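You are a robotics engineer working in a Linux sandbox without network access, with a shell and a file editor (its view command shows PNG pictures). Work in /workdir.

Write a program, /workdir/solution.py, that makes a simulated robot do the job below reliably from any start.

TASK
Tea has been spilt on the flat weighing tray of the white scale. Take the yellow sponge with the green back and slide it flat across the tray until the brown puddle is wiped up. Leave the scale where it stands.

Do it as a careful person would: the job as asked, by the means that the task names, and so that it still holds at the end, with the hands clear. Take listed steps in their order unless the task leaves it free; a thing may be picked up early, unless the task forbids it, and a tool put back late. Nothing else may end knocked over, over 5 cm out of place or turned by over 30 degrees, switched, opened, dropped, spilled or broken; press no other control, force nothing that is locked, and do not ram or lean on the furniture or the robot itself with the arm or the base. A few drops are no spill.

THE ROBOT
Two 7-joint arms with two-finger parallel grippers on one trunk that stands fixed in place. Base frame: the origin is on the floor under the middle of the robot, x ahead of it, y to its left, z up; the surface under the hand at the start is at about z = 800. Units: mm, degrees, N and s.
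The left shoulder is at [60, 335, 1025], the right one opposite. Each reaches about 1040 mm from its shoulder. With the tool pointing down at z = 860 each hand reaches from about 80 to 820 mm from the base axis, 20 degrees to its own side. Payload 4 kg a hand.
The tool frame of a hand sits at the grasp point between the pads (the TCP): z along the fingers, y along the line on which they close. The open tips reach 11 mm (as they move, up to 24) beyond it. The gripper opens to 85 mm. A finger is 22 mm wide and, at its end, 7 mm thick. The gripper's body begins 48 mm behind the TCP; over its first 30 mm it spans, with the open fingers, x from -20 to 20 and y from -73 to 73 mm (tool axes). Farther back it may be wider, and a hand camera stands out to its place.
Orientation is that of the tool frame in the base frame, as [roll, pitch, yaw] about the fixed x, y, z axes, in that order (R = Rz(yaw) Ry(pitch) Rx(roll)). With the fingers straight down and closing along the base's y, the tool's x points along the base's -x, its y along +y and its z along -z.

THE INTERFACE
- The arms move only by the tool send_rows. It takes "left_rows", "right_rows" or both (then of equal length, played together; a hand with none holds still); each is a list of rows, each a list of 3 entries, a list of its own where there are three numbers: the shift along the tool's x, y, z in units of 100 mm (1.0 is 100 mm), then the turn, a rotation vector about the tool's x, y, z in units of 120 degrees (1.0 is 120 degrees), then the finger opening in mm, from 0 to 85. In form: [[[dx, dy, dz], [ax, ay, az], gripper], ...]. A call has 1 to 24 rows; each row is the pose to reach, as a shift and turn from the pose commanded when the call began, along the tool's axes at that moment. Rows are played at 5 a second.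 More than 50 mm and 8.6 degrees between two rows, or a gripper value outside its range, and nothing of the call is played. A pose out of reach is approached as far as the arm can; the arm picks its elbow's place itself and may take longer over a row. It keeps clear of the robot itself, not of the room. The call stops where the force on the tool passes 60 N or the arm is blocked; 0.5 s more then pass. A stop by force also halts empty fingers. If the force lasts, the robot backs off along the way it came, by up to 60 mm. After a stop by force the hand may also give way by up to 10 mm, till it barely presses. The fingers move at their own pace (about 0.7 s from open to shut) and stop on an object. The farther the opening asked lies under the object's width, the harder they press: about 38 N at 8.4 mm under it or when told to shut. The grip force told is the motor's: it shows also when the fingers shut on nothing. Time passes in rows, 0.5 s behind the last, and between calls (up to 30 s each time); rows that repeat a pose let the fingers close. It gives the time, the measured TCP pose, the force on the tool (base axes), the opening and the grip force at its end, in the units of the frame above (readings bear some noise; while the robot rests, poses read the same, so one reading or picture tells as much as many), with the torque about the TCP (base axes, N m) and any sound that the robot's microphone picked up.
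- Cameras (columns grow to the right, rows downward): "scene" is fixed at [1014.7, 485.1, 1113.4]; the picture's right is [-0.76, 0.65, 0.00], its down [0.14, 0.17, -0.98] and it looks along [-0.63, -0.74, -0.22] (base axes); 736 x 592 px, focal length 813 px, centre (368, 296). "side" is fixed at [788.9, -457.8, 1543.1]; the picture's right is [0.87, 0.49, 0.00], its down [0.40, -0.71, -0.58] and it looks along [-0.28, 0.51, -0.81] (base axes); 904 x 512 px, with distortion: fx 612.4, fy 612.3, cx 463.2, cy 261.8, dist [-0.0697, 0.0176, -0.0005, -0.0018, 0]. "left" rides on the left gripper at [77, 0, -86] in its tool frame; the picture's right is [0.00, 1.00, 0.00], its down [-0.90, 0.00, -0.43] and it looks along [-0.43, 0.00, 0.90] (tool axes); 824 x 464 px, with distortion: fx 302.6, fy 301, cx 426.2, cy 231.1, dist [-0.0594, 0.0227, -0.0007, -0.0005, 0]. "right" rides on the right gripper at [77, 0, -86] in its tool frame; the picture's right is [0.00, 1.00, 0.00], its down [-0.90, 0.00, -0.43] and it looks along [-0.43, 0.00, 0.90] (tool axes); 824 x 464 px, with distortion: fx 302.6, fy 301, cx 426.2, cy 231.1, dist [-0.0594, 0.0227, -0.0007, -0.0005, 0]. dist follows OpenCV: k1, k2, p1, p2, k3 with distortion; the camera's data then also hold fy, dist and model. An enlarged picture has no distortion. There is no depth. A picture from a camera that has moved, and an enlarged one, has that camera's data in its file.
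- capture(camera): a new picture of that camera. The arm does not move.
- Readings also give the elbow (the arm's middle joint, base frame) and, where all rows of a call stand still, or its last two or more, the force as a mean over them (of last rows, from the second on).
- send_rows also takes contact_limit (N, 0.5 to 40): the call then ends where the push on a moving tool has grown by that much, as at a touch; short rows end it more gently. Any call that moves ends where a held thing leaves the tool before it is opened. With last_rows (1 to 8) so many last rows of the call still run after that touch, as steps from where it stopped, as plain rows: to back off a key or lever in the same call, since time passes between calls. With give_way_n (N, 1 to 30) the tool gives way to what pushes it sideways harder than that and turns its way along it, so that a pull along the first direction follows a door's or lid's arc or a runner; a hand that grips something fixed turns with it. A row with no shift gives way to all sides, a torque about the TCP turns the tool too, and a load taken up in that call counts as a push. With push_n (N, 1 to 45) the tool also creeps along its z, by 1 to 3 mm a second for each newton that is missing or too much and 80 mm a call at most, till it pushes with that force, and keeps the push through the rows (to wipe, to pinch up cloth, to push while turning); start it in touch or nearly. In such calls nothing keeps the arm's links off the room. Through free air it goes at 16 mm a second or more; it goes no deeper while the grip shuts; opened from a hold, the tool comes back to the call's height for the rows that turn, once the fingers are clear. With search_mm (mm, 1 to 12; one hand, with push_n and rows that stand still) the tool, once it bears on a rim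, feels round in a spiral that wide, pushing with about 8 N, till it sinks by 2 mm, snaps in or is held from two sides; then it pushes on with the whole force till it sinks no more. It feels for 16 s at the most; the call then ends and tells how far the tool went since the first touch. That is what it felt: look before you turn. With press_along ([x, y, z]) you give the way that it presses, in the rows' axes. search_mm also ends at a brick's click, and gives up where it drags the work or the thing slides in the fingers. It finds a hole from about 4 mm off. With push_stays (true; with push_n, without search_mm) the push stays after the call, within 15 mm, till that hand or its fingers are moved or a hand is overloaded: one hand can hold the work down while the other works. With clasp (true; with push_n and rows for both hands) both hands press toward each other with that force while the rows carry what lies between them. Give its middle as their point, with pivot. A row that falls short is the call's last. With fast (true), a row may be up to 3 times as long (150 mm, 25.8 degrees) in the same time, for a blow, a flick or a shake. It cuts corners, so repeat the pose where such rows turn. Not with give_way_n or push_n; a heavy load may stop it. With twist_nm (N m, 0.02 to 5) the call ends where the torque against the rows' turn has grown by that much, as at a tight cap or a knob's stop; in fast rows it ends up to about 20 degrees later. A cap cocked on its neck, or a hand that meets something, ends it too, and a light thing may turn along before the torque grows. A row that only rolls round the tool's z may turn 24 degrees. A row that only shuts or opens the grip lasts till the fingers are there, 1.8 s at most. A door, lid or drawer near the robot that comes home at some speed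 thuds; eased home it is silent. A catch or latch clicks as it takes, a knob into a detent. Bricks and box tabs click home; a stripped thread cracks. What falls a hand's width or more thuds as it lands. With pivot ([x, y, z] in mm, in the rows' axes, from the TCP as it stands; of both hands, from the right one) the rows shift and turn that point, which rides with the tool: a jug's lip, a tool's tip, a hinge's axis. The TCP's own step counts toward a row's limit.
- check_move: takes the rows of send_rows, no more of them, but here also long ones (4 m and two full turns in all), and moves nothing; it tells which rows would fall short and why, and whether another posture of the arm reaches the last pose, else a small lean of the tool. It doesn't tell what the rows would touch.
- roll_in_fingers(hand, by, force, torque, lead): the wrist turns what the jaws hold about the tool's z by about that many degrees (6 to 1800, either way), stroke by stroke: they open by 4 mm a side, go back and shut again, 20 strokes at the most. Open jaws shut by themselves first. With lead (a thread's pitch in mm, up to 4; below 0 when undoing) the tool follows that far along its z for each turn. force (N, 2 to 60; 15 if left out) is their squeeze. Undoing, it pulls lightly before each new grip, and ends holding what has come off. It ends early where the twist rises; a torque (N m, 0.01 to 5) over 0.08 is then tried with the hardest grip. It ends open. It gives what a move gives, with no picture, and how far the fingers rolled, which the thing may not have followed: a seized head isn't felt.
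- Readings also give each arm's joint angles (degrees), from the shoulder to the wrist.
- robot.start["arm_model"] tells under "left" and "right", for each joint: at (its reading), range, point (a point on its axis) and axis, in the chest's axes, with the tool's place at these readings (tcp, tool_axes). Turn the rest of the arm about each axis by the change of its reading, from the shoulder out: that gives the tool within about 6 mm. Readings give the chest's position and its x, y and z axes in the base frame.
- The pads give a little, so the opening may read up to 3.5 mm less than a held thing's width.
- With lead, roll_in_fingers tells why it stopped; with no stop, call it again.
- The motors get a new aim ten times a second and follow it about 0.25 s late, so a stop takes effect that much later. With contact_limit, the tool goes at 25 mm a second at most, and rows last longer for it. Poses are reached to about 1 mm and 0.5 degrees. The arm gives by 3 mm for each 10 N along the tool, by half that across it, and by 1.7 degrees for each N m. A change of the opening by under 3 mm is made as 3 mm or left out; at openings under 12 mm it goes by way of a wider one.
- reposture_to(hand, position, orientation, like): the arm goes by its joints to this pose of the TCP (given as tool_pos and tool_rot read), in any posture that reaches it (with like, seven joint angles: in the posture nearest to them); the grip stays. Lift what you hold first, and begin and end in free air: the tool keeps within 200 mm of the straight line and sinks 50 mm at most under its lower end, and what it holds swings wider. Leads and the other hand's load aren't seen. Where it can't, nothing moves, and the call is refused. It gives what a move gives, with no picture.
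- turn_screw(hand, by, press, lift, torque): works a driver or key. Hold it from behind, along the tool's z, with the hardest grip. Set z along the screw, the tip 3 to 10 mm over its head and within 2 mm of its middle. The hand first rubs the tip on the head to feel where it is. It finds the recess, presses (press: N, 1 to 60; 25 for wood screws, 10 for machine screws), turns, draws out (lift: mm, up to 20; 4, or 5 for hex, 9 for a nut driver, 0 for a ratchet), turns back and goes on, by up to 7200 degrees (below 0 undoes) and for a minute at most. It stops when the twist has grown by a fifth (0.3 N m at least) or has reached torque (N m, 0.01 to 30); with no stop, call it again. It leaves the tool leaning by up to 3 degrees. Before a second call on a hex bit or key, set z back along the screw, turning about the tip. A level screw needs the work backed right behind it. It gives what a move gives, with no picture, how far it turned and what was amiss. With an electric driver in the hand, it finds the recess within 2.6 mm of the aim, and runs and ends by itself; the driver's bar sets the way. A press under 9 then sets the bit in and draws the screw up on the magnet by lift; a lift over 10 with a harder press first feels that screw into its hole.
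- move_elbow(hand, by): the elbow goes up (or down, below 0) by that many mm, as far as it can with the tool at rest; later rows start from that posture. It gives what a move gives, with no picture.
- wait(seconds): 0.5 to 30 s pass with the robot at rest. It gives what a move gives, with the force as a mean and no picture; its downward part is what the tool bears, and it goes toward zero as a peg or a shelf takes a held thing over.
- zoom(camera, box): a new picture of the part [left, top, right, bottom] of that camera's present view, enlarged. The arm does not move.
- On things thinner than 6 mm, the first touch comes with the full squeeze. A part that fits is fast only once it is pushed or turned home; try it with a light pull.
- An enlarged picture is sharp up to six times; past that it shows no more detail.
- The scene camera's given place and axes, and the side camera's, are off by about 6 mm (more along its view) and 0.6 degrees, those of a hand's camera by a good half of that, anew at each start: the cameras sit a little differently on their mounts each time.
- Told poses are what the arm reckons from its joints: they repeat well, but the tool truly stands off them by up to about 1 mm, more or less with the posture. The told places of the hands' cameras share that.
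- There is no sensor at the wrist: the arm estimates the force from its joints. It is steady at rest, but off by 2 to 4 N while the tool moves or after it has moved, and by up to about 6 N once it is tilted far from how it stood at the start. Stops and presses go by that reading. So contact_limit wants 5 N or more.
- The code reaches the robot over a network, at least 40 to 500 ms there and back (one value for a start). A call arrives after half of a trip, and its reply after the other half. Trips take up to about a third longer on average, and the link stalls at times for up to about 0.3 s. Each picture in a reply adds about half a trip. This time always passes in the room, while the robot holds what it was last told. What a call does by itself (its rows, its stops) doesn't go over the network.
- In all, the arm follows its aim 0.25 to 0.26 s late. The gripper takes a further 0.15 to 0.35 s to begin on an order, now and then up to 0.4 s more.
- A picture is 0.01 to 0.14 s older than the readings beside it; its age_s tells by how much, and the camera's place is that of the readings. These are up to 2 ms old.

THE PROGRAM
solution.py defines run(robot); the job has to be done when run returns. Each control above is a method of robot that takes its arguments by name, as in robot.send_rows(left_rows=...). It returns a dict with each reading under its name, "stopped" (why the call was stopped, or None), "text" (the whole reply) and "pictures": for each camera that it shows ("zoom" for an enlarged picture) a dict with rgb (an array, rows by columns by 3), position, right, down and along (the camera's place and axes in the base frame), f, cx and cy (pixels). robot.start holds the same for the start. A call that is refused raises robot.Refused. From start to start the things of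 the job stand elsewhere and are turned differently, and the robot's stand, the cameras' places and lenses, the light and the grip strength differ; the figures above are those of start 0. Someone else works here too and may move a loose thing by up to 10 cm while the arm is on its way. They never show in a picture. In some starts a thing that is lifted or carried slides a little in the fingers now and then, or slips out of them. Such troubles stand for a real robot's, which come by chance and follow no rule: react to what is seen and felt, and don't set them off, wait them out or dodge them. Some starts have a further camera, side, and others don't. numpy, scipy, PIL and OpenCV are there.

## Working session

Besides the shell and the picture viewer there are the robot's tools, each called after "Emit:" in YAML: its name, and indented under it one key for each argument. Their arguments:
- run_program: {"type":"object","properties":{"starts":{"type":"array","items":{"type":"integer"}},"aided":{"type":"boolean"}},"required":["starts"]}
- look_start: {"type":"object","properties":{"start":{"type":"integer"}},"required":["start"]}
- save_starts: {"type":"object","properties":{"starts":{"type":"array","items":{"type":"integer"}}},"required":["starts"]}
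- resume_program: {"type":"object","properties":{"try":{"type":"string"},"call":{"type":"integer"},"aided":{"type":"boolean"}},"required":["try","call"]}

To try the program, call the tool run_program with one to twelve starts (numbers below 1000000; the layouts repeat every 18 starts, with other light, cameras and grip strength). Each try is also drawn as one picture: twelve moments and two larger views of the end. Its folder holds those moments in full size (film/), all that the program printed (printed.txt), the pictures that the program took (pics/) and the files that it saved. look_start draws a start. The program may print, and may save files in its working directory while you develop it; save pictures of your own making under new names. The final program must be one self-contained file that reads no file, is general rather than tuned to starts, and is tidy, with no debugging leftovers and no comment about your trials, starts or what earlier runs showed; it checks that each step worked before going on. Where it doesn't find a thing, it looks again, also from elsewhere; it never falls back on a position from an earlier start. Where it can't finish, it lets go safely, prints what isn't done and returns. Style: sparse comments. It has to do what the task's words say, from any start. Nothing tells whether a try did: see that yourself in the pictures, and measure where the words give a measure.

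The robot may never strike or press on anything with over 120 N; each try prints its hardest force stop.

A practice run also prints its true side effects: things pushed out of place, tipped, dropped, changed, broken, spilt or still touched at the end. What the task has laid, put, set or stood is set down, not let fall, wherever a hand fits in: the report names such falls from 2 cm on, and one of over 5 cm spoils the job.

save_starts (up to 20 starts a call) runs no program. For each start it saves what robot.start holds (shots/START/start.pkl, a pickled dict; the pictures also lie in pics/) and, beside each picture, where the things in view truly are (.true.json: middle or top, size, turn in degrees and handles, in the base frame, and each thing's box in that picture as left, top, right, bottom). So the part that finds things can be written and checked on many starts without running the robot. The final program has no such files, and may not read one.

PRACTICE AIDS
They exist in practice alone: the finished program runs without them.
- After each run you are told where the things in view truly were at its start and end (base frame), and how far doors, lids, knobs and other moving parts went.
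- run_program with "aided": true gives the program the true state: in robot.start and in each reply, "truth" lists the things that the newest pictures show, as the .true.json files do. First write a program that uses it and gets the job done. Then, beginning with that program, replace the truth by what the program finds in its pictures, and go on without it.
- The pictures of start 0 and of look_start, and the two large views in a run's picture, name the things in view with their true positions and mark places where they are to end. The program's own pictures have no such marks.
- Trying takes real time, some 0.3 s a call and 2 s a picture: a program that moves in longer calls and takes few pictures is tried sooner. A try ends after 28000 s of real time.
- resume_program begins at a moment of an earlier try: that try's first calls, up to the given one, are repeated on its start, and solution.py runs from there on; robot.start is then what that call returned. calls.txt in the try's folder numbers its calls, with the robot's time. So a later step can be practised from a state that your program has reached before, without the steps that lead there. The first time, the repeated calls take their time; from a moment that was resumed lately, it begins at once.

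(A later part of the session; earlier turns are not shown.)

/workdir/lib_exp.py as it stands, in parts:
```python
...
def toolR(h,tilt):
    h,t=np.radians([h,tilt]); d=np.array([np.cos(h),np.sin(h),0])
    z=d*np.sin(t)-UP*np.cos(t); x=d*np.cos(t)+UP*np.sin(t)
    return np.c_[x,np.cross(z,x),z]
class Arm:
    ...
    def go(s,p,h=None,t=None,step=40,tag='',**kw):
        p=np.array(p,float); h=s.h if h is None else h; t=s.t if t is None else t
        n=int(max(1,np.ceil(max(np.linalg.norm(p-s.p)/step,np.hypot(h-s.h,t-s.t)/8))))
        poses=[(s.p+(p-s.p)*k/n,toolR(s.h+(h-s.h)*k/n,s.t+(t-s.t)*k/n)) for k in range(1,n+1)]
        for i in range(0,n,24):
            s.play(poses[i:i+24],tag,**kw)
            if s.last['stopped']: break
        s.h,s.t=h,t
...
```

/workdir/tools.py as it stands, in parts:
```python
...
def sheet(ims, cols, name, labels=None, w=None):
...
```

Emit:
run_program:
  starts: [0]
  aided: true

```text
start 0: the program ran to its end; ended at 64 s after 43 calls; force stops 0; side effects: sponge is still touched; picture: runs/002_start0/film.png
truly, at the start (base frame, mm): sponge middle [588.0, -222.0, 816.0]; jade blue cord spool middle [753.0, 259.0, 922.0], turned -90.0 degrees; whale-fall blue cord spool middle [753.0, 289.0, 922.0], turned -90.0 degrees; navy twin pack middle [712.0, 140.0, 814.0], turned -93.0 degrees; wrapped striped spool middle [707.0, 232.0, 813.0], turned -106.0 degrees; kraft sample tray middle [770.0, 280.0, 944.0], turned -90.0 degrees; slate twin pack middle [720.0, 186.0, 814.0], turned -110.0 degrees; moonlight blue cord spool middle [782.0, 288.0, 956.0], turned -90.0 degrees; prussian blue cord spool middle [753.0, 318.0, 922.0], turned -90.0 degrees; wave blue cord spool middle [782.0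, 318.0, 956.0], turned -90.0 degrees; spray bottle trigger middle [538.0, -607.0, 1025.0], turned to -0.0 degrees (shut 0.0, open 20.0); wrapped purple cone middle [738.0, 265.0, 815.0], turned -100.0 degrees; iceland blue cord spool middle [753.0, 348.0, 922.0], turned -90.0 degrees; sea blue cord spool middle [782.0, 347.0, 956.0], turned -90.0 degrees; wrapped dusky rose spool middle [700.0, 358.0, 815.0], turned -17.0 degrees; wrapped red and teal spool middle [771.0, 224.0, 818.0], turned -103.0 degrees
truly, at the end (base frame, mm): sponge middle [652.0, 1.0, 901.0]; bench scale tare button middle [694.0, -55.0, 819.0], slid to -0.0 (shut 0.0, open 2.0); bench scale middle [780.0, 0.0, 809.0], turned -90.0 degrees; navy twin pack middle [712.0, 140.0, 814.0], turned -93.0 degrees; mailing box lid middle [706.0, -200.0, 842.0], turned to -0.0 degrees (shut 0.0, open 115.0); slate twin pack middle [720.0, 186.0, 814.0], turned -110.0 degrees; wrapped slate spool middle [810.0, 138.0, 814.0], turned -86.0 degrees; kraft mailing box middle [715.0, -200.0, 821.0], turned -90.0 degrees; wrapped striped spool middle [707.0, 232.0, 813.0], turned -106.0 degrees; wrapped red and teal spool middle [771.0, 224.0, 818.0], turned -103.0 degrees; jade blue cord spool middle [753.0, 259.0, 922.0], turned -90.0 degrees; wrapped ink spool middle [840.0, 177.0, 814.0], turned 98.0 degrees; wrapped pine spool middle [877.0, 133.0, 814.0], turned -76.0 degrees; wrapped purple cone middle [738.0, 265.0, 815.0], turned -100.0 degrees; whale-fall blue cord spool middle [753.0, 289.0, 922.0], turned -90.0 degrees; kraft sample tray middle [770.0, 280.0, 944.0], turned -90.0 degrees
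truly, parts that move: spray bottle trigger turns from 0 (shut) to 20 (open) degrees: -0 at the start, -0 to -0 on the way, -0 at the end; mailing box lid turns from 0 (shut) to 115 (open) degrees: -0 at the start, -0 to -0 on the way, -0 at the end; bench scale tare button slides from 0 (shut) to 2 (open) mm: -0 at the start, -0 to -0 on the way, -0 at the end; printer power switch turns from -12 (shut) to 12 (open) degrees: -12 at the start, -12 to -12 on the way, -12 at the end; print button slides from 0 (shut) to 2 (open) mm: -0 at the start, -0 to -0 on the way, -0 at the end; printer lid turns from 0 (shut) to 105 (open) degrees: -0 at the start, -0 to -0 on the way, -0 at the end
 [] t 28.6
 cmd [580.   0. 880.] pos [ 5.810e+02 -6.000e-01  8.794e+02] rot [179.9 -39.9  15.2] F [2.3 2.4 1.8] M [-0.54  0.28 -0.29] w 46.0 5.0 j [ 59.  37.  28. 109.   6.   1. -33.] None [] t 32.9
 cmd [800. -45. 865.] pos [799.  -43.6 865.6] rot [-180.   -40.1   15. ] F [3.7 1.  1.6] M [-0.27  0.38 -0.06] w 46.0 5.7 j [ 25.  53.   3.  72.  11.  16. -18.] None [] t 35.6
 cmd [800. -45. 852.] pos [799.4 -44.4 852.1] rot [-180.   -40.1   15. ] F [1.2 1.6 2.6] M [-0.3   0.1  -0.06] w 46.0 5.8 j [ 25.  54.   4.  72.  11.  15. -18.] None [] t 37.6
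   mean [1.5, 1.6, 2.5]
 cmd [800. -45. 850.] pos [799.8 -44.5 851.1] rot [180.  -40.2  15. ] F [1.4 1.6 3.2] M [-0.32  0.1  -0.08] w 46.0 6.0 j [ 25.  54.   4.  72.  11.  14. -18.] None [] t 39.8
   mean [1.5, 1.6, 3.4]
 cmd [800. -45. 848.] pos [799.9 -44.6 849.7] rot [180.  -40.2  15. ] F [1.7 1.3 4.1] M [-0.26  0.15 -0.07] w 46.4 6.3 j [ 25.  54.   4.  72.  11.  14. -18.] None [] t 42.0
   mean [1.8, 1.3, 4.1]
 cmd [800. -45. 846.] pos [800.2 -44.3 849. ] rot [180.  -40.3  15. ] F [1.5 1.1 4.6] M [-0.29  0.14 -0.09] w 46.4 7.0 j [ 25.  54.   4.  72.  11.  14. -18.] None [] t 44.2
   mean [1.3, 1.1, 4.8]
 cmd [800. -45. 844.] pos [800.4 -44.2 848. ] rot [-179.9  -40.3   15. ] F [1.4 1.  5.3] M [-0.27  0.14 -0.09] w 46.4 6.8 j [ 25.  54.   4.  72.  11.  14. -18.] None [] t 46.4
   mean [1.6, 1.4, 5.6]
 cmd [800. -45. 842.] pos [800.6 -44.3 846.7] rot [-179.9  -40.4   15. ] F [1.8 1.2 6.3] M [-0.3   0.14 -0.08] w 46.4 6.6 j [ 25.  54.   4.  72.  11.  14. -18.] None [] t 48.6
   mean [1.6, 1.2, 6.2]
 cmd [800. -45. 840.] pos [800.8 -44.2 845.8] rot [-179.9  -40.5   15. ] F [1.2 1.2 7.3] M [-0.31  0.12 -0.14] w 46.4 7.9 j [ 25.  54.   4.  72.  11.  13. -18.] None [] t 50.8
   mean [1.3, 1.3, 7.3]
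 cmd [800. -45. 838.] pos [801.1 -44.2 845.2] rot [-179.9  -40.6   15. ] F [0.9 1.1 8.3] M [-0.31  0.08 -0.12] w 46.8 8.2 j [ 25.  54.   4.  72.  11.  13. -18.] None [] t 53.0
   mean [1.0, 1.1, 8.2]
 cmd [800.  45. 841.] pos [801.7  41.3 845.6] rot [179.7 -40.4  15. ] F [ 2.1 -1.   6.7] M [-0.52  0.04 -0.26] w 46.4 7.4 j [ 34.  60.   8.  61.  12.  22. -27.] None [] t 58.3
 cmd [800.  45. 880.] pos [799.3  44.9 880.8] rot [180.  -40.1  15. ] F [1.  1.7 0.5] M [-0.23 -0.04 -0.18] w 46.0 5.4 j [ 33.  57.   6.  59.  12.  26. -26.] None [] t 60.8
 cmd [650.   0. 920.] pos [6.498e+02 2.000e-01 9.196e+02] rot [180.  -40.1  15. ] F [2.2 3.6 0.7] M [-0.58  0.05 -0.4 ] w 46.0 4.9 j [ 46.  37.  18.  96.  14.  11. -34.] None [] t 63.3
```

```bash
cd /workdir; ls runs/002_start0 runs/002_start0/pics | tr '\n' ' '; head -75 runs/002_start0/printed.txt | grep -v '^left_' | cut -c1-330
```

```text
runs/002_start0: calls.txt film film.png pics printed.txt solution.py  runs/002_start0/pics: 000_left.json 000_left.png 000_right.json 000_right.png 000_scene.json 000_scene.png 000_side.json 000_side.png 005_right.json 005_right.png 007_right.json 007_right.png 017_right.json 017_right.png 019_right.json 019_right.png 020_scene.json 020_scene.png 024_right.json 024_right.png 044_right.json 044_right.png 045_scene.json 045_scene.png 047_right.json 047_right.png 051_right.json 051_right.png 052_scene.json 052_scene.png [ 588. -222.  816.] 50.844565877386856 [780.   0.]
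 cmd [ 380.  380. 1100.] pos [ 380.1  380.2 1099.9] rot [-1.799e+02  1.000e-01 -1.800e+02] F [ 1.1  0.  -1.3] M [-0.12 -0.01  0.19] w 85.2 0.1 j [-77.  12. -81.  94.  12.  84. 175.] None [] t 2.8
 cmd [ 540. -100. 1030.] pos [ 540.2 -100.1 1030.2] rot [ 1.799e+02 -2.000e+01 -1.000e-01] F [1.2 1.1 1.5] M [-0.21  0.09 -0.19] w 85.2 0.0 j [ 13.  22. -27.  88.  26.  58. -48.] None [] t 8.1
time_s: 8.1
right_tool_pos: [540.2, -100.1, 1030.2]
right_tool_rot: [179.9, -20.0, -0.1]
right_contact_force: [1.2, 1.1, 1.5]
right_moment: [-0.21, 0.09, -0.19]
right_width: 85.2
right_grip_force: 0.0
right_joint angles: [12.9, 22.1, -26.8, 88.1, 25.7, 58.0, -47.8]
right_elbow: [212.9, -301.1, 1416.0]
right joints allow a turn about the tool's z of: [140.0, -250.0]
chest position: [-0.0, 0.1, 1024.8]
chest axes: [[1.0, 0.0, 0.0], [0.0, 1.0, 0.0], [0.0, 0.0, 1.0]]
 cmd [ 600.    0. 1000.] pos [6.002e+02 3.000e-01 9.997e+02] rot [-180.   -39.9    0.2] F [ 2.7 -0.1  4.4] M [-0.1   0.55 -0.04] w 85.2 0.1 j [ 34.  30. -15.  91.  55.  43. -81.] None [] t 9.8
 cmd [ 588. -222.  920.] pos [ 587.7 -222.1  920.6] rot [-179.9  -40.3   50.8] F [ 1.5  1.2 -0.8] M [-0.16 -0.01  0.1 ] w 85.2 0.1 j [-51.  58. -79. 109.  61.  31.   0.] None [] t 13.0
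{'stopped': None, 'text': 'right hand would fall short: row 2 (row 2: joint 4 at its end (1 is at the shoulder); short by 16.0 mm and 1.0 degrees; no clear posture reaches the last pose from here; it does with the tool turned by [10.0, -28.0, 0.0] degrees about the base axes)', 'right hand would fall short': 'row 2 (row 2: joint
 cmd [ 588. -222.  828.] pos [ 588.  -221.7  827.7] rot [-179.9  -40.2   50.8] F [0.2 0.4 2.3] M [-0.21  0.04  0.08] w 85.2 0.1 j [-44.  60. -62. 113.  77.  15. -10.] None [] t 18.0
time_s: 18.0
right_tool_pos: [588.0, -221.7, 827.7]
right_tool_rot: [-179.9, -40.2, 50.8]
right_contact_force: [0.2, 0.4, 2.3]
right_moment: [-0.21, 0.04, 0.08]
right_width: 85.2
right_grip_force: 0.1
right_joint angles: [-44.5, 59.9, -61.5, 113.2, 76.6, 14.8, -10.2]
right_elbow: [312.0, -588.9, 1240.0]
right joints allow a turn about the tool's z of: [310.0, -190.0]
chest position: [-0.0, 0.1, 1024.8]
chest axes: [[1.0, 0.0, 0.0], [0.0, 1.0, 0.0], [0.0, 0.0, 1.0]]
grip cmd [ 588. -222.  828.] pos [ 587.8 -221.9  828.4] rot [-179.9  -40.2   50.8] F [ 0.4 -0.1  3.2] M [-0.19  0.06  0.11] w 60.8 2.2 j [-44.  60. -62. 113.  76.  15. -10.] None [] t 20.2
grip cmd [ 588. -222.  828.] pos [ 587.6 -222.   828.9] rot [-179.9  -40.2   50.8] F [ 0.3 -0.3  4.1] M [-0.15  0.02  0.12] w 56.0 4.3 j [-45.  60. -62. 113.  76.  15. -10.] None [] t 22.1
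grip cmd [ 588. -222.  828.] pos [ 587.2 -221.9  829.1] rot [-180.   -40.    50.9] F [0.5 0.  6.2] M [-0.31  0.05  0.08] w 51.6 5.5 j [-44.  60. -62. 113.  76.  15. -10.] None [] t 24.6
grip cmd [ 588. -222.  828.] pos [ 587.5 -221.5  829.3] rot [179.9 -40.   50.9] F [ 0.3 -0.6  7.4] M [-0.31  0.12  0.09] w 46.4 7.3 j [-44.  60. -62. 113.  76.  15. -10.] None [] t 26.7
 cmd [ 588. -222.  880.] pos [ 587.8 -221.9  880.1] rot [179.9 -39.9  50.9] F [0.9 0.7 0.4] M [-0.14 -0.05 -0.01] w 46.0 5.9 j [-48.  58. -72. 112.  66.  24.  -3.] None [] t 28.6
 cmd [580.   0. 880.] pos [ 5.810e+02 -6.000e-01  8.794e+02] rot [179.9 -39.9  15.2] F [2.3 2.4 1.8] M [-0.54  0.28 -0.29] w 46.0 5.0 j [ 59.  37.  28. 109.   6.   1. -33.] None [] t 32.9
 cmd [800. -45. 865.] pos [799.  -43.6 865.6] rot [-180.   -40.1   15. ] F [3.7 1.  1.6] M [-0.27  0.38 -0.06] w 46.0 5.7 j [ 25.  53.   3.  72.  11.  16. -18.] None [] t 35.6
 cmd [800. -45. 852.] pos [799.4 -44.4 852.1] rot [-180.   -40.1   15. ] F [1.2 1.6 2.6] M [-0.3   0.1  -0.06] w 46.0 5.8 j [ 25.  54.   4.  72.  11.  15. -18.] None [] t 37.6
   mean [1.5, 1.6, 2.5]
 cmd [800. -45. 850.] pos [799.8 -44.5 851.1] rot [180.  -40.2  15. ] F [1.4 1.6 3.2] M [-0.32  0.1  -0.08] w 46.0 6.0 j [ 25.  54.   4.  72.  11.  14. -18.] None [] t 39.8
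   mean [1.5, 1.6, 3.4]
 cmd [800. -45. 848.] pos [799.9 -44.6 849.7] rot [180.  -40.2  15. ] F [1.7 1.3 4.1] M [-0.26  0.15 -0.07] w 46.4 6.3 j [ 25.  54.   4.  72.  11.  14. -18.] None [] t 42.0
   mean [1.8, 1.3, 4.1]
 cmd [800. -45. 846.] pos [800.2 -44.3 849. ] rot [180.  -40.3  15. ] F [1.5 1.1 4.6] M [-0.29  0.14 -0.09] w 46.4 7.0 j [ 25.  54.   4.  72.  11.  14. -18.] None [] t 44.2
   mean [1.3, 1.1, 4.8]
 cmd [800. -45. 844.] pos [800.4 -44.2 848. ] rot [-179.9  -40.3   15. ] F [1.4 1.  5.3] M [-0.27  0.14 -0.09] w 46.4 6.8 j [ 25.  54.   4.  72.  11.  14. -18.] None [] t 46.4
   mean [1.6, 1.4, 5.6]
 cmd [800. -45. 842.] pos [800.6 -44.3 846.7] rot [-179.9  -40.4   15. ] F [1.8 1.2 6.3] M [-0.3   0.14 -0.08] w 46.4 6.6 j [ 25.  54.   4.  72.  11.  14. -18.] None [] t 48.6
   mean [1.6, 1.2, 6.2]
 cmd [800. -45. 840.] pos [800.8 -44.2 845.8] rot [-179.9  -40.5   15. ] F [1.2 1.2 7.3] M [-0.31  0.12 -0.14] w 46.4 7.9 j [ 25.  54.   4.  72.  11.  13. -18.] None [] t 50.8
   mean [1.3, 1.3, 7.3]
 cmd [800. -45. 838.] pos [801.1 -44.2 845.2] rot [-179.9  -40.6   15. ] F [0.9 1.1 8.3] M [-0.31  0.08 -0.12] w 46.8 8.2 j [ 25.  54.   4.  72.  11.  13. -18.] None [] t 53.0
   mean [1.0, 1.1, 8.2]
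 cmd [800.  45. 841.] pos [801.7  41.3 845.6] rot [179.7 -40.4  15. ] F [ 2.1 -1.   6.7] M [-0.52  0.04 -0.26] w 46.4 7.4 j [ 34.  60.   8.  61.  12.  22. -27.] None [] t 58.3
 cmd [800.  45. 880.] pos [799.3  44.9 880.8] rot [180.  -40.1  15. ] F [1.  1.7 0.5] M [-0.23 -0.04 -0.18] w 46.0 5.4 j [ 33.  57.   6.  59.  12.  26. -26.] None [] t 60.8
 cmd [650.   0. 920.] pos [6.498e+02 2.000e-01 9.196e+02] rot [180.  -40.1  15. ] F [2.2 3.6 0.7] M [-0.58  0.05 -0.4 ] w 46.0 4.9 j [ 46.  37.  18.  96.  14.  11. -34.] None [] t 63.3
```

View /workdir/runs/002_start0/film.png

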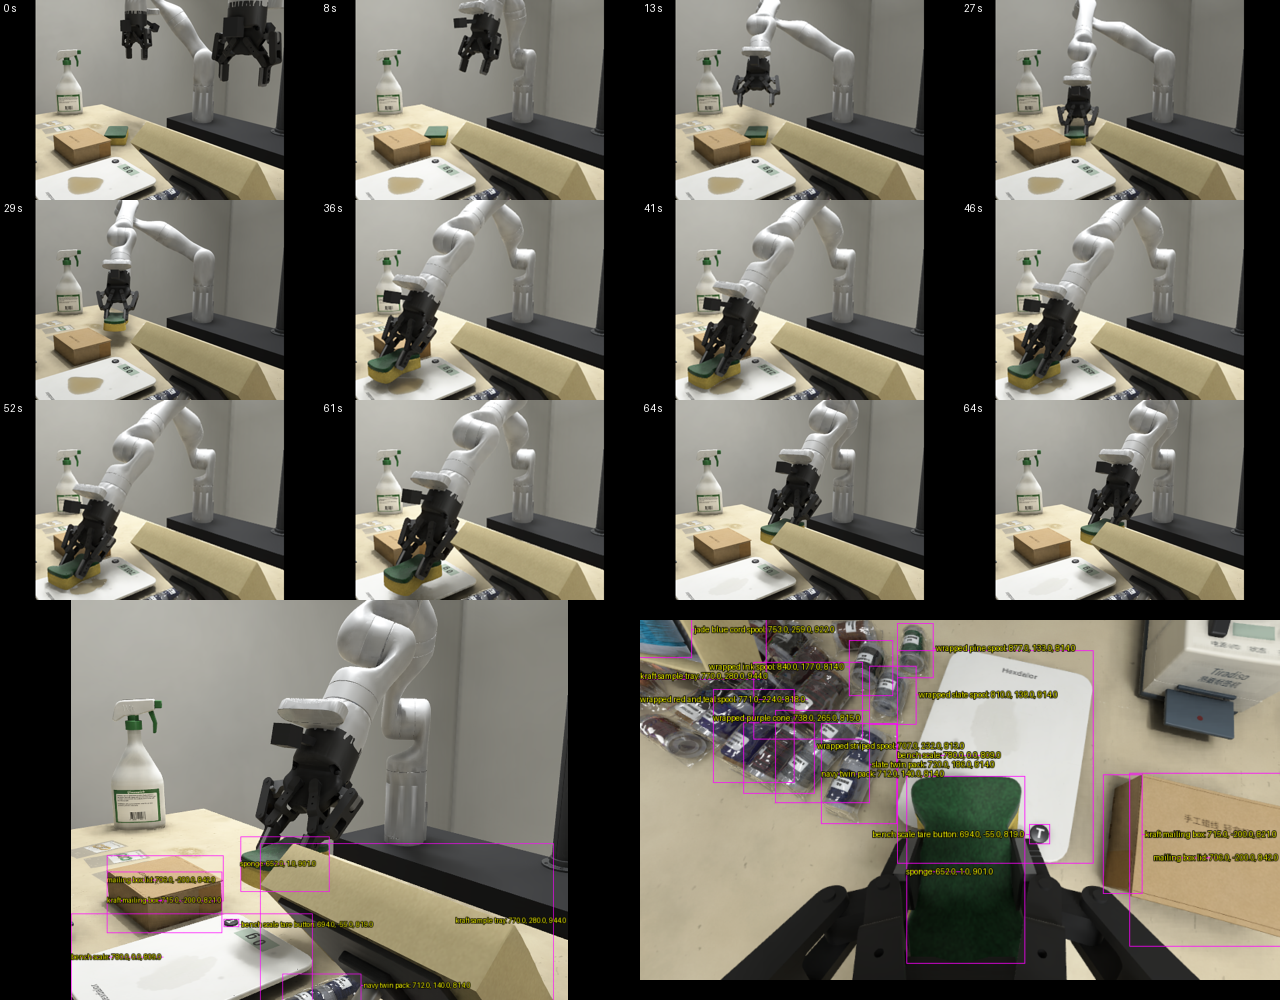

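```bash
cd /workdir; python3 -c "
from tools import *
d='runs/002_start0/pics/'
n=['005_right','007_right','017_right','019_right','044_right','051_right']
sheet([cv2.imread(d+x+'.png')[:,:,::-1] for x in n],2,'viz/a.png',n)
a=cv2.imread(d+'045_scene.png')[350:592,0:400,::-1]; b=cv2.imread(d+'052_scene.png')[350:592,0:400,::-1]
sheet([cv2.resize(x,None,fx=2,fy=2,interpolation=cv2.INTER_CUBIC) for x in (a,b)],2,'viz/b.png')
"
```

```text
(no output)
```

View /workdir/viz/a.png

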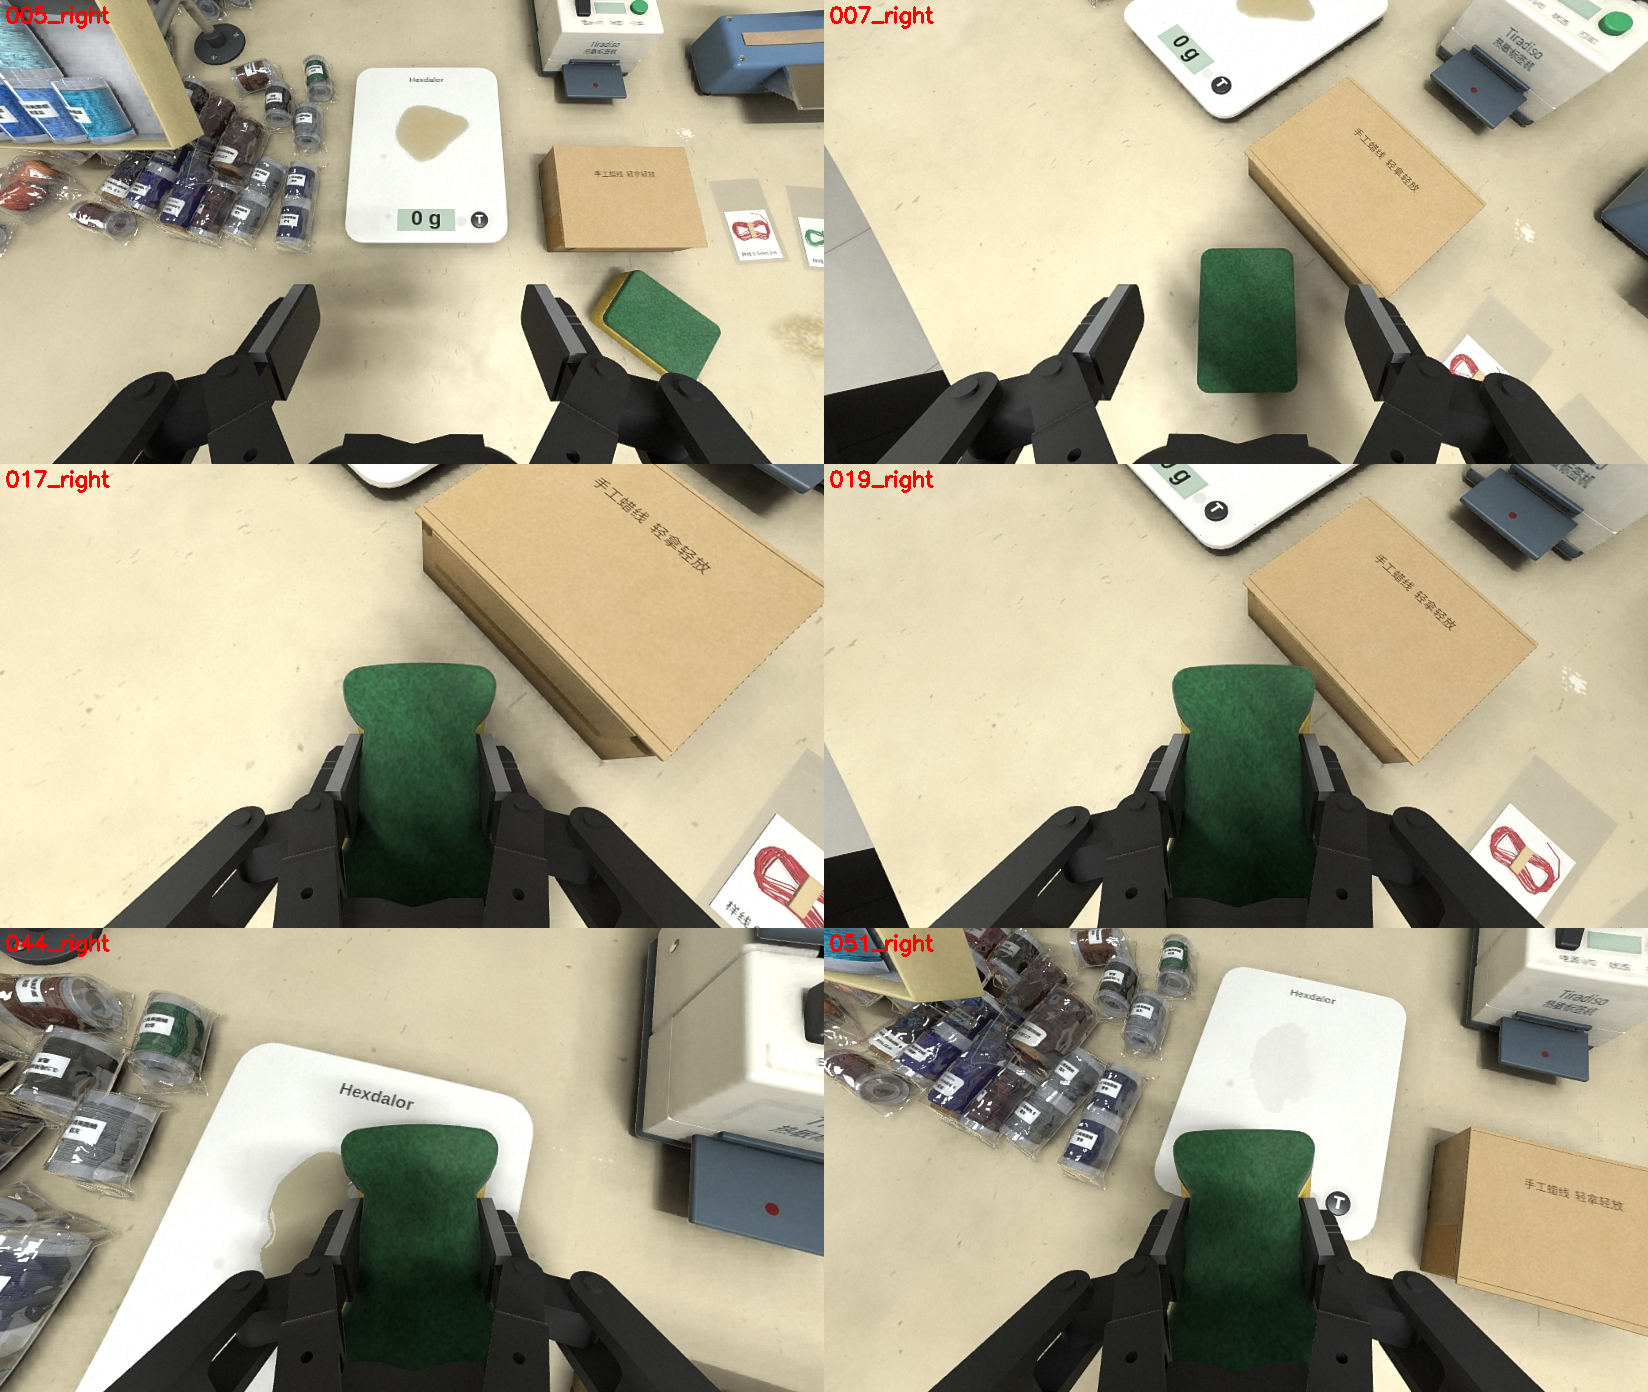

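View /workdir/viz/b.png

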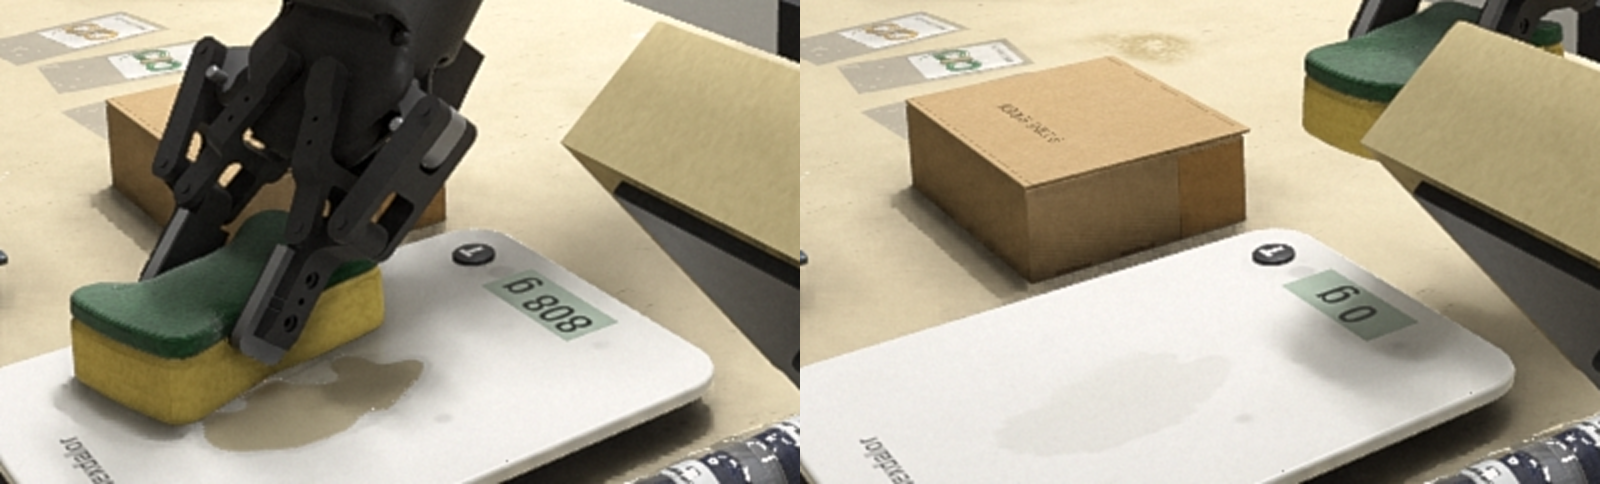

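```bash
cd /workdir; tail -8 runs/002_start0/calls.txt | cut -c1-150; cat lib_exp.py > solution.py; cat >> solution.py <<'EOF'
def run(robot):
    R=Arm(robot,'right'); R.h,R.t,R.grip=15,40,45
    R.p=np.array([650.,0,920]); R.R=toolR(15,40)
    z=lambda: robot.zoom(camera='right',box=[300,20,620,220])
    p=z(); print({k:(v if k!='rgb' else v.shape) for k,v in p['pictures']['zoom'].items()}); print(list(p))
    robot.wait(seconds=15); z()
    robot.wait(seconds=30); z()
    for rep in range(2):
        R.go([800,45,880]); R.go([800,45,840],step=8)
        R.go([800,-45,840],step=8); R.go([800,45,840],step=8)
        R.go([800,45,880],step=15); R.go([650,0,920]); z()
    robot.wait(seconds=30); z()
EOF
```

```text
36 54.5 s capture
37 55.0 s capture
38 58.3 s send_rows
39 58.6 s capture
40 60.8 s send_rows
41 63.3 s send_rows
42 63.6 s capture
43 64.0 s capture
```

Emit:
resume_program:
  try: "002_start0"
  call: 50

```text
refused: call: 1 to 43 in that try
```

Emit:
resume_program:
  try: "002_start0"
  call: 41

```text
start 0: the program ran to its end; ended at 171 s after 21 calls; force stops 0; side effects: sponge is still touched; picture: runs/003_start0/film.png
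truly, at the start (base frame, mm): sponge middle [588.0, -222.0, 816.0]; jade blue cord spool middle [753.0, 259.0, 922.0], turned -90.0 degrees; whale-fall blue cord spool middle [753.0, 289.0, 922.0], turned -90.0 degrees; navy twin pack middle [712.0, 140.0, 814.0], turned -93.0 degrees; wrapped striped spool middle [707.0, 232.0, 813.0], turned -106.0 degrees; kraft sample tray middle [770.0, 280.0, 944.0], turned -90.0 degrees; slate twin pack middle [720.0, 186.0, 814.0], turned -110.0 degrees; moonlight blue cord spool middle [782.0, 288.0, 956.0], turned -90.0 degrees; prussian blue cord spool middle [753.0, 318.0, 922.0], turned -90.0 degrees; wave blue cord spool middle [782.0, 318.0, 956.0], turned -90.0 degrees; spray bottle trigger middle [538.0, -607.0, 1025.0], turned to -0.0 degrees (shut 0.0, open 20.0); wrapped purple cone middle [738.0, 265.0, 815.0], turned -100.0 degrees; iceland blue cord spool middle [753.0, 348.0, 922.0], turned -90.0 degrees; sea blue cord spool middle [782.0, 347.0, 956.0], turned -90.0 degrees; wrapped dusky rose spool middle [700.0, 358.0, 815.0], turned -17.0 degrees; wrapped red and teal spool middle [771.0, 224.0, 818.0], turned -103.0 degrees
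truly, at the end (base frame, mm): sponge middle [652.0, 2.0, 902.0]; bench scale tare button middle [694.0, -55.0, 819.0], slid to -0.0 (shut 0.0, open 2.0); bench scale middle [780.0, 0.0, 809.0], turned -90.0 degrees; navy twin pack middle [712.0, 140.0, 814.0], turned -93.0 degrees; mailing box lid middle [706.0, -200.0, 842.0], turned to -0.0 degrees (shut 0.0, open 115.0); slate twin pack middle [720.0, 186.0, 814.0], turned -110.0 degrees; wrapped slate spool middle [810.0, 138.0, 814.0], turned -86.0 degrees; kraft mailing box middle [715.0, -200.0, 821.0], turned -90.0 degrees; wrapped striped spool middle [707.0, 232.0, 813.0], turned -106.0 degrees; wrapped red and teal spool middle [771.0, 224.0, 818.0], turned -103.0 degrees; jade blue cord spool middle [753.0, 259.0, 922.0], turned -90.0 degrees; wrapped ink spool middle [840.0, 177.0, 814.0], turned 98.0 degrees; wrapped pine spool middle [877.0, 133.0, 814.0], turned -76.0 degrees; wrapped purple cone middle [738.0, 265.0, 815.0], turned -100.0 degrees; whale-fall blue cord spool middle [753.0, 289.0, 922.0], turned -90.0 degrees; kraft sample tray middle [770.0, 280.0, 944.0], turned -90.0 degrees
truly, parts that move: spray bottle trigger turns from 0 (shut) to 20 (open) degrees: -0 at the start, -0 to -0 on the way, -0 at the end; mailing box lid turns from 0 (shut) to 115 (open) degrees: -0 at the start, -0 to -0 on the way, -0 at the end; bench scale tare button slides from 0 (shut) to 2 (open) mm: -0 at the start, -0 to -0 on the way, -0 at the end; printer power switch turns from -12 (shut) to 12 (open) degrees: -12 at the start, -12 to -12 on the way, -12 at the end; print button slides from 0 (shut) to 2 (open) mm: -0 at the start, -0 to -0 on the way, -0 at the end; printer lid turns from 0 (shut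) to 105 (open) degrees: -0 at the start, -0 to -0 on the way, -0 at the end
{'position': array([ 653.5,    1.2, 1035. ]), 'right': array([ 2.582e-01, -9.661e-01,  5.000e-04]), 'down': array([-0.9348, -0.2499, -0.2524]), 'along': array([ 0.2439,  0.0647, -0.9676]), 'f': 666.5, 'cx': 333.4, 'cy': 484.4, 'age_s': 0.038, 'rgb': (460, 824, 3)}
['stopped', 'text', '2.20 times; it has an f, cx and cy of its own', 'pictures']
 cmd [800.  45. 880.] pos [799.9  45.1 882. ] rot [180.  -40.1  15. ] F [2.4 1.2 0.7] M [-0.19  0.08 -0.15] w 46.0 5.3 j [ 33.  57.   7.  59.  11.  26. -25.] None [] t 113.6
 cmd [800.  45. 840.] pos [800.9  47.2 847.3] rot [-180.   -40.5   15.1] F [1.3 3.  9.2] M [-0.57  0.29 -0.28] w 46.4 7.8 j [ 34.  60.   8.  60.  12.  22. -26.] None [] t 115.3
 cmd [800. -45. 840.] pos [800.1 -39.8 846.7] rot [-179.7  -40.6   15. ] F [1.3 5.6 6.8] M [-0.52  0.22 -0.29] w 46.4 6.6 j [ 25.  54.   3.  72.  12.  14. -20.] None [] t 118.4
 cmd [800.  45. 840.] pos [801.4  44.2 846.4] rot [179.8 -40.4  15. ] F [ 2.4 -1.1  5.5] M [-0.34  0.   -0.22] w 46.4 6.7 j [ 34.  60.   9.  60.  11.  22. -26.] None [] t 121.6
 cmd [800.  45. 880.] pos [799.9  45.5 880.9] rot [-180.   -40.1   15. ] F [1.4 2.1 0.3] M [-0.33  0.09 -0.19] w 46.0 4.8 j [ 34.  57.   7.  59.  11.  26. -25.] None [] t 123.7
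 cmd [650.   0. 920.] pos [6.494e+02 1.000e-01 9.207e+02] rot [-180.   -40.2   15. ] F [3.  2.1 0.4] M [-0.39  0.12 -0.26] w 46.0 5.5 j [ 46.  37.  18.  96.  13.  11. -32.] None [] t 125.6
 cmd [800.  45. 880.] pos [799.6  44.6 879.6] rot [179.9 -39.9  15. ] F [1.7 2.5 0.4] M [-0.45  0.15 -0.15] w 46.0 5.5 j [ 34.  57.   8.  59.  10.  26. -24.] None [] t 127.7
 cmd [800.  45. 840.] pos [800.6  46.3 847. ] rot [-179.9  -40.6   15. ] F [1.9 0.5 5.7] M [-0.24  0.1  -0.06] w 46.4 7.1 j [ 34.  60.   9.  61.  10.  21. -26.] None [] t 129.4
 cmd [800. -45. 840.] pos [800.1 -40.4 846.2] rot [-179.6  -40.6   15. ] F [0.3 5.5 5.8] M [-0.48 -0.05 -0.38] w 46.4 6.8 j [ 25.  54.   4.  72.  11.  13. -19.] None [] t 132.6
 cmd [800.  45. 840.] pos [801.9  43.  845.8] rot [179.8 -40.5  14.9] F [-0.2 -2.5  6.4] M [-0.36 -0.17 -0.24] w 46.4 6.9 j [ 34.  60.   8.  60.  13.  22. -28.] None [] t 135.7
 cmd [800.  45. 880.] pos [799.8  45.7 881.1] rot [180.  -40.1  15. ] F [0.7 2.7 1.3] M [-0.58  0.15 -0.45] w 46.0 5.5 j [ 33.  57.   6.  59.  13.  26. -26.] None [] t 137.2
 cmd [650.   0. 920.] pos [6.492e+02 6.000e-01 9.204e+02] rot [-180.   -40.2   15. ] F [3.4 1.5 1.9] M [-0.28  0.45 -0.24] w 46.0 5.7 j [ 46.  37.  17.  96.  15.  11. -34.] None [] t 139.1
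```

```bash
cd /workdir; ls runs/003_start0/pics | grep png | tr '\n' ' '; python3 -c "
from tools import *
fs=sorted(glob.glob('runs/003_start0/pics/*zoom*.png'))
ims=[cv2.imread(f)[:,:,::-1][20:460,180:700] for f in fs]
ims=[np.clip((i.astype(float)-np.median(i[200:300,200:300]))*4+190,0,255).astype(np.uint8) for i in ims]
sheet(ims,3,'viz/a.png',['t0','+15s','+45s','2 more strokes','4 more','+30s'])
"
```

```text
053_zoom.png 056_zoom.png 059_zoom.png 068_zoom.png 076_zoom.png 079_zoom.png 
```

View /workdir/viz/a.png

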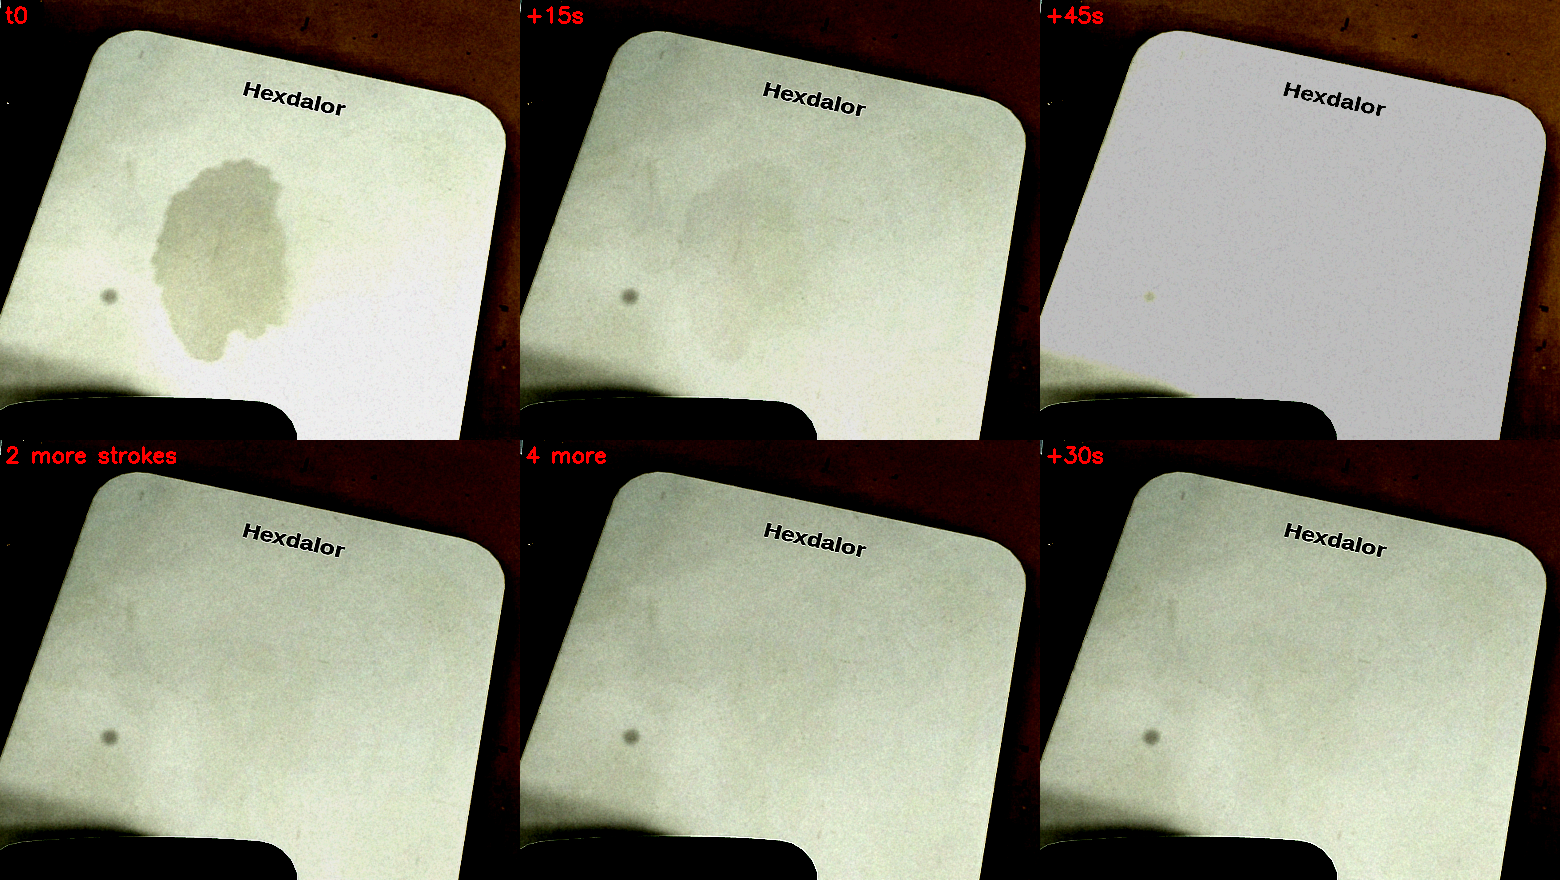

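Emit:
save_starts:
  starts: [100,101,102,103,104,105,106,107,108,109,110,111,112,113,114,115,116,117,118,119]

```text
shots/100: start.pkl, pics/000_scene.true.json, pics/000_right.true.json, pics/000_left.true.json, pics/000_side.true.json
shots/101: start.pkl, pics/000_scene.true.json, pics/000_right.true.json, pics/000_left.true.json, pics/000_side.true.json
shots/102: start.pkl, pics/000_scene.true.json, pics/000_right.true.json, pics/000_left.true.json, pics/000_side.true.json
shots/103: start.pkl, pics/000_scene.true.json, pics/000_right.true.json, pics/000_left.true.json, pics/000_side.true.json
shots/104: start.pkl, pics/000_scene.true.json, pics/000_right.true.json, pics/000_left.true.json, pics/000_side.true.json
shots/105: start.pkl, pics/000_scene.true.json, pics/000_right.true.json, pics/000_left.true.json, pics/000_side.true.json
shots/106: start.pkl, pics/000_scene.true.json, pics/000_right.true.json, pics/000_left.true.json, pics/000_side.true.json
shots/107: start.pkl, pics/000_scene.true.json, pics/000_right.true.json, pics/000_left.true.json, pics/000_side.true.json
shots/108: start.pkl, pics/000_scene.true.json, pics/000_right.true.json, pics/000_left.true.json, pics/000_side.true.json
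shots/109: start.pkl, pics/000_scene.true.json, pics/000_right.true.json, pics/000_left.true.json, pics/000_side.true.json
shots/110: start.pkl, pics/000_scene.true.json, pics/000_right.true.json, pics/000_left.true.json, pics/000_side.true.json
shots/111: start.pkl, pics/000_scene.true.json, pics/000_right.true.json, pics/000_left.true.json, pics/000_side.true.json
shots/112: start.pkl, pics/000_scene.true.json, pics/000_right.true.json, pics/000_left.true.json, pics/000_side.true.json
shots/113: start.pkl, pics/000_scene.true.json, pics/000_right.true.json, pics/000_left.true.json, pics/000_side.true.json
shots/114: start.pkl, pics/000_scene.true.json, pics/000_right.true.json, pics/000_left.true.json, pics/000_side.true.json
shots/115: start.pkl, pics/000_scene.true.json, pics/000_right.true.json, pics/000_left.true.json, pics/000_side.true.json
shots/116: start.pkl, pics/000_scene.true.json, pics/000_right.true.json, pics/000_left.true.json, pics/000_side.true.json
shots/117: start.pkl, pics/000_scene.true.json, pics/000_right.true.json, pics/000_left.true.json, pics/000_side.true.json
shots/118: start.pkl, pics/000_scene.true.json, pics/000_right.true.json, pics/000_left.true.json, pics/000_side.true.json
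shots/119: start.pkl, pics/000_scene.true.json, pics/000_right.true.json, pics/000_left.true.json, pics/000_side.true.json
```

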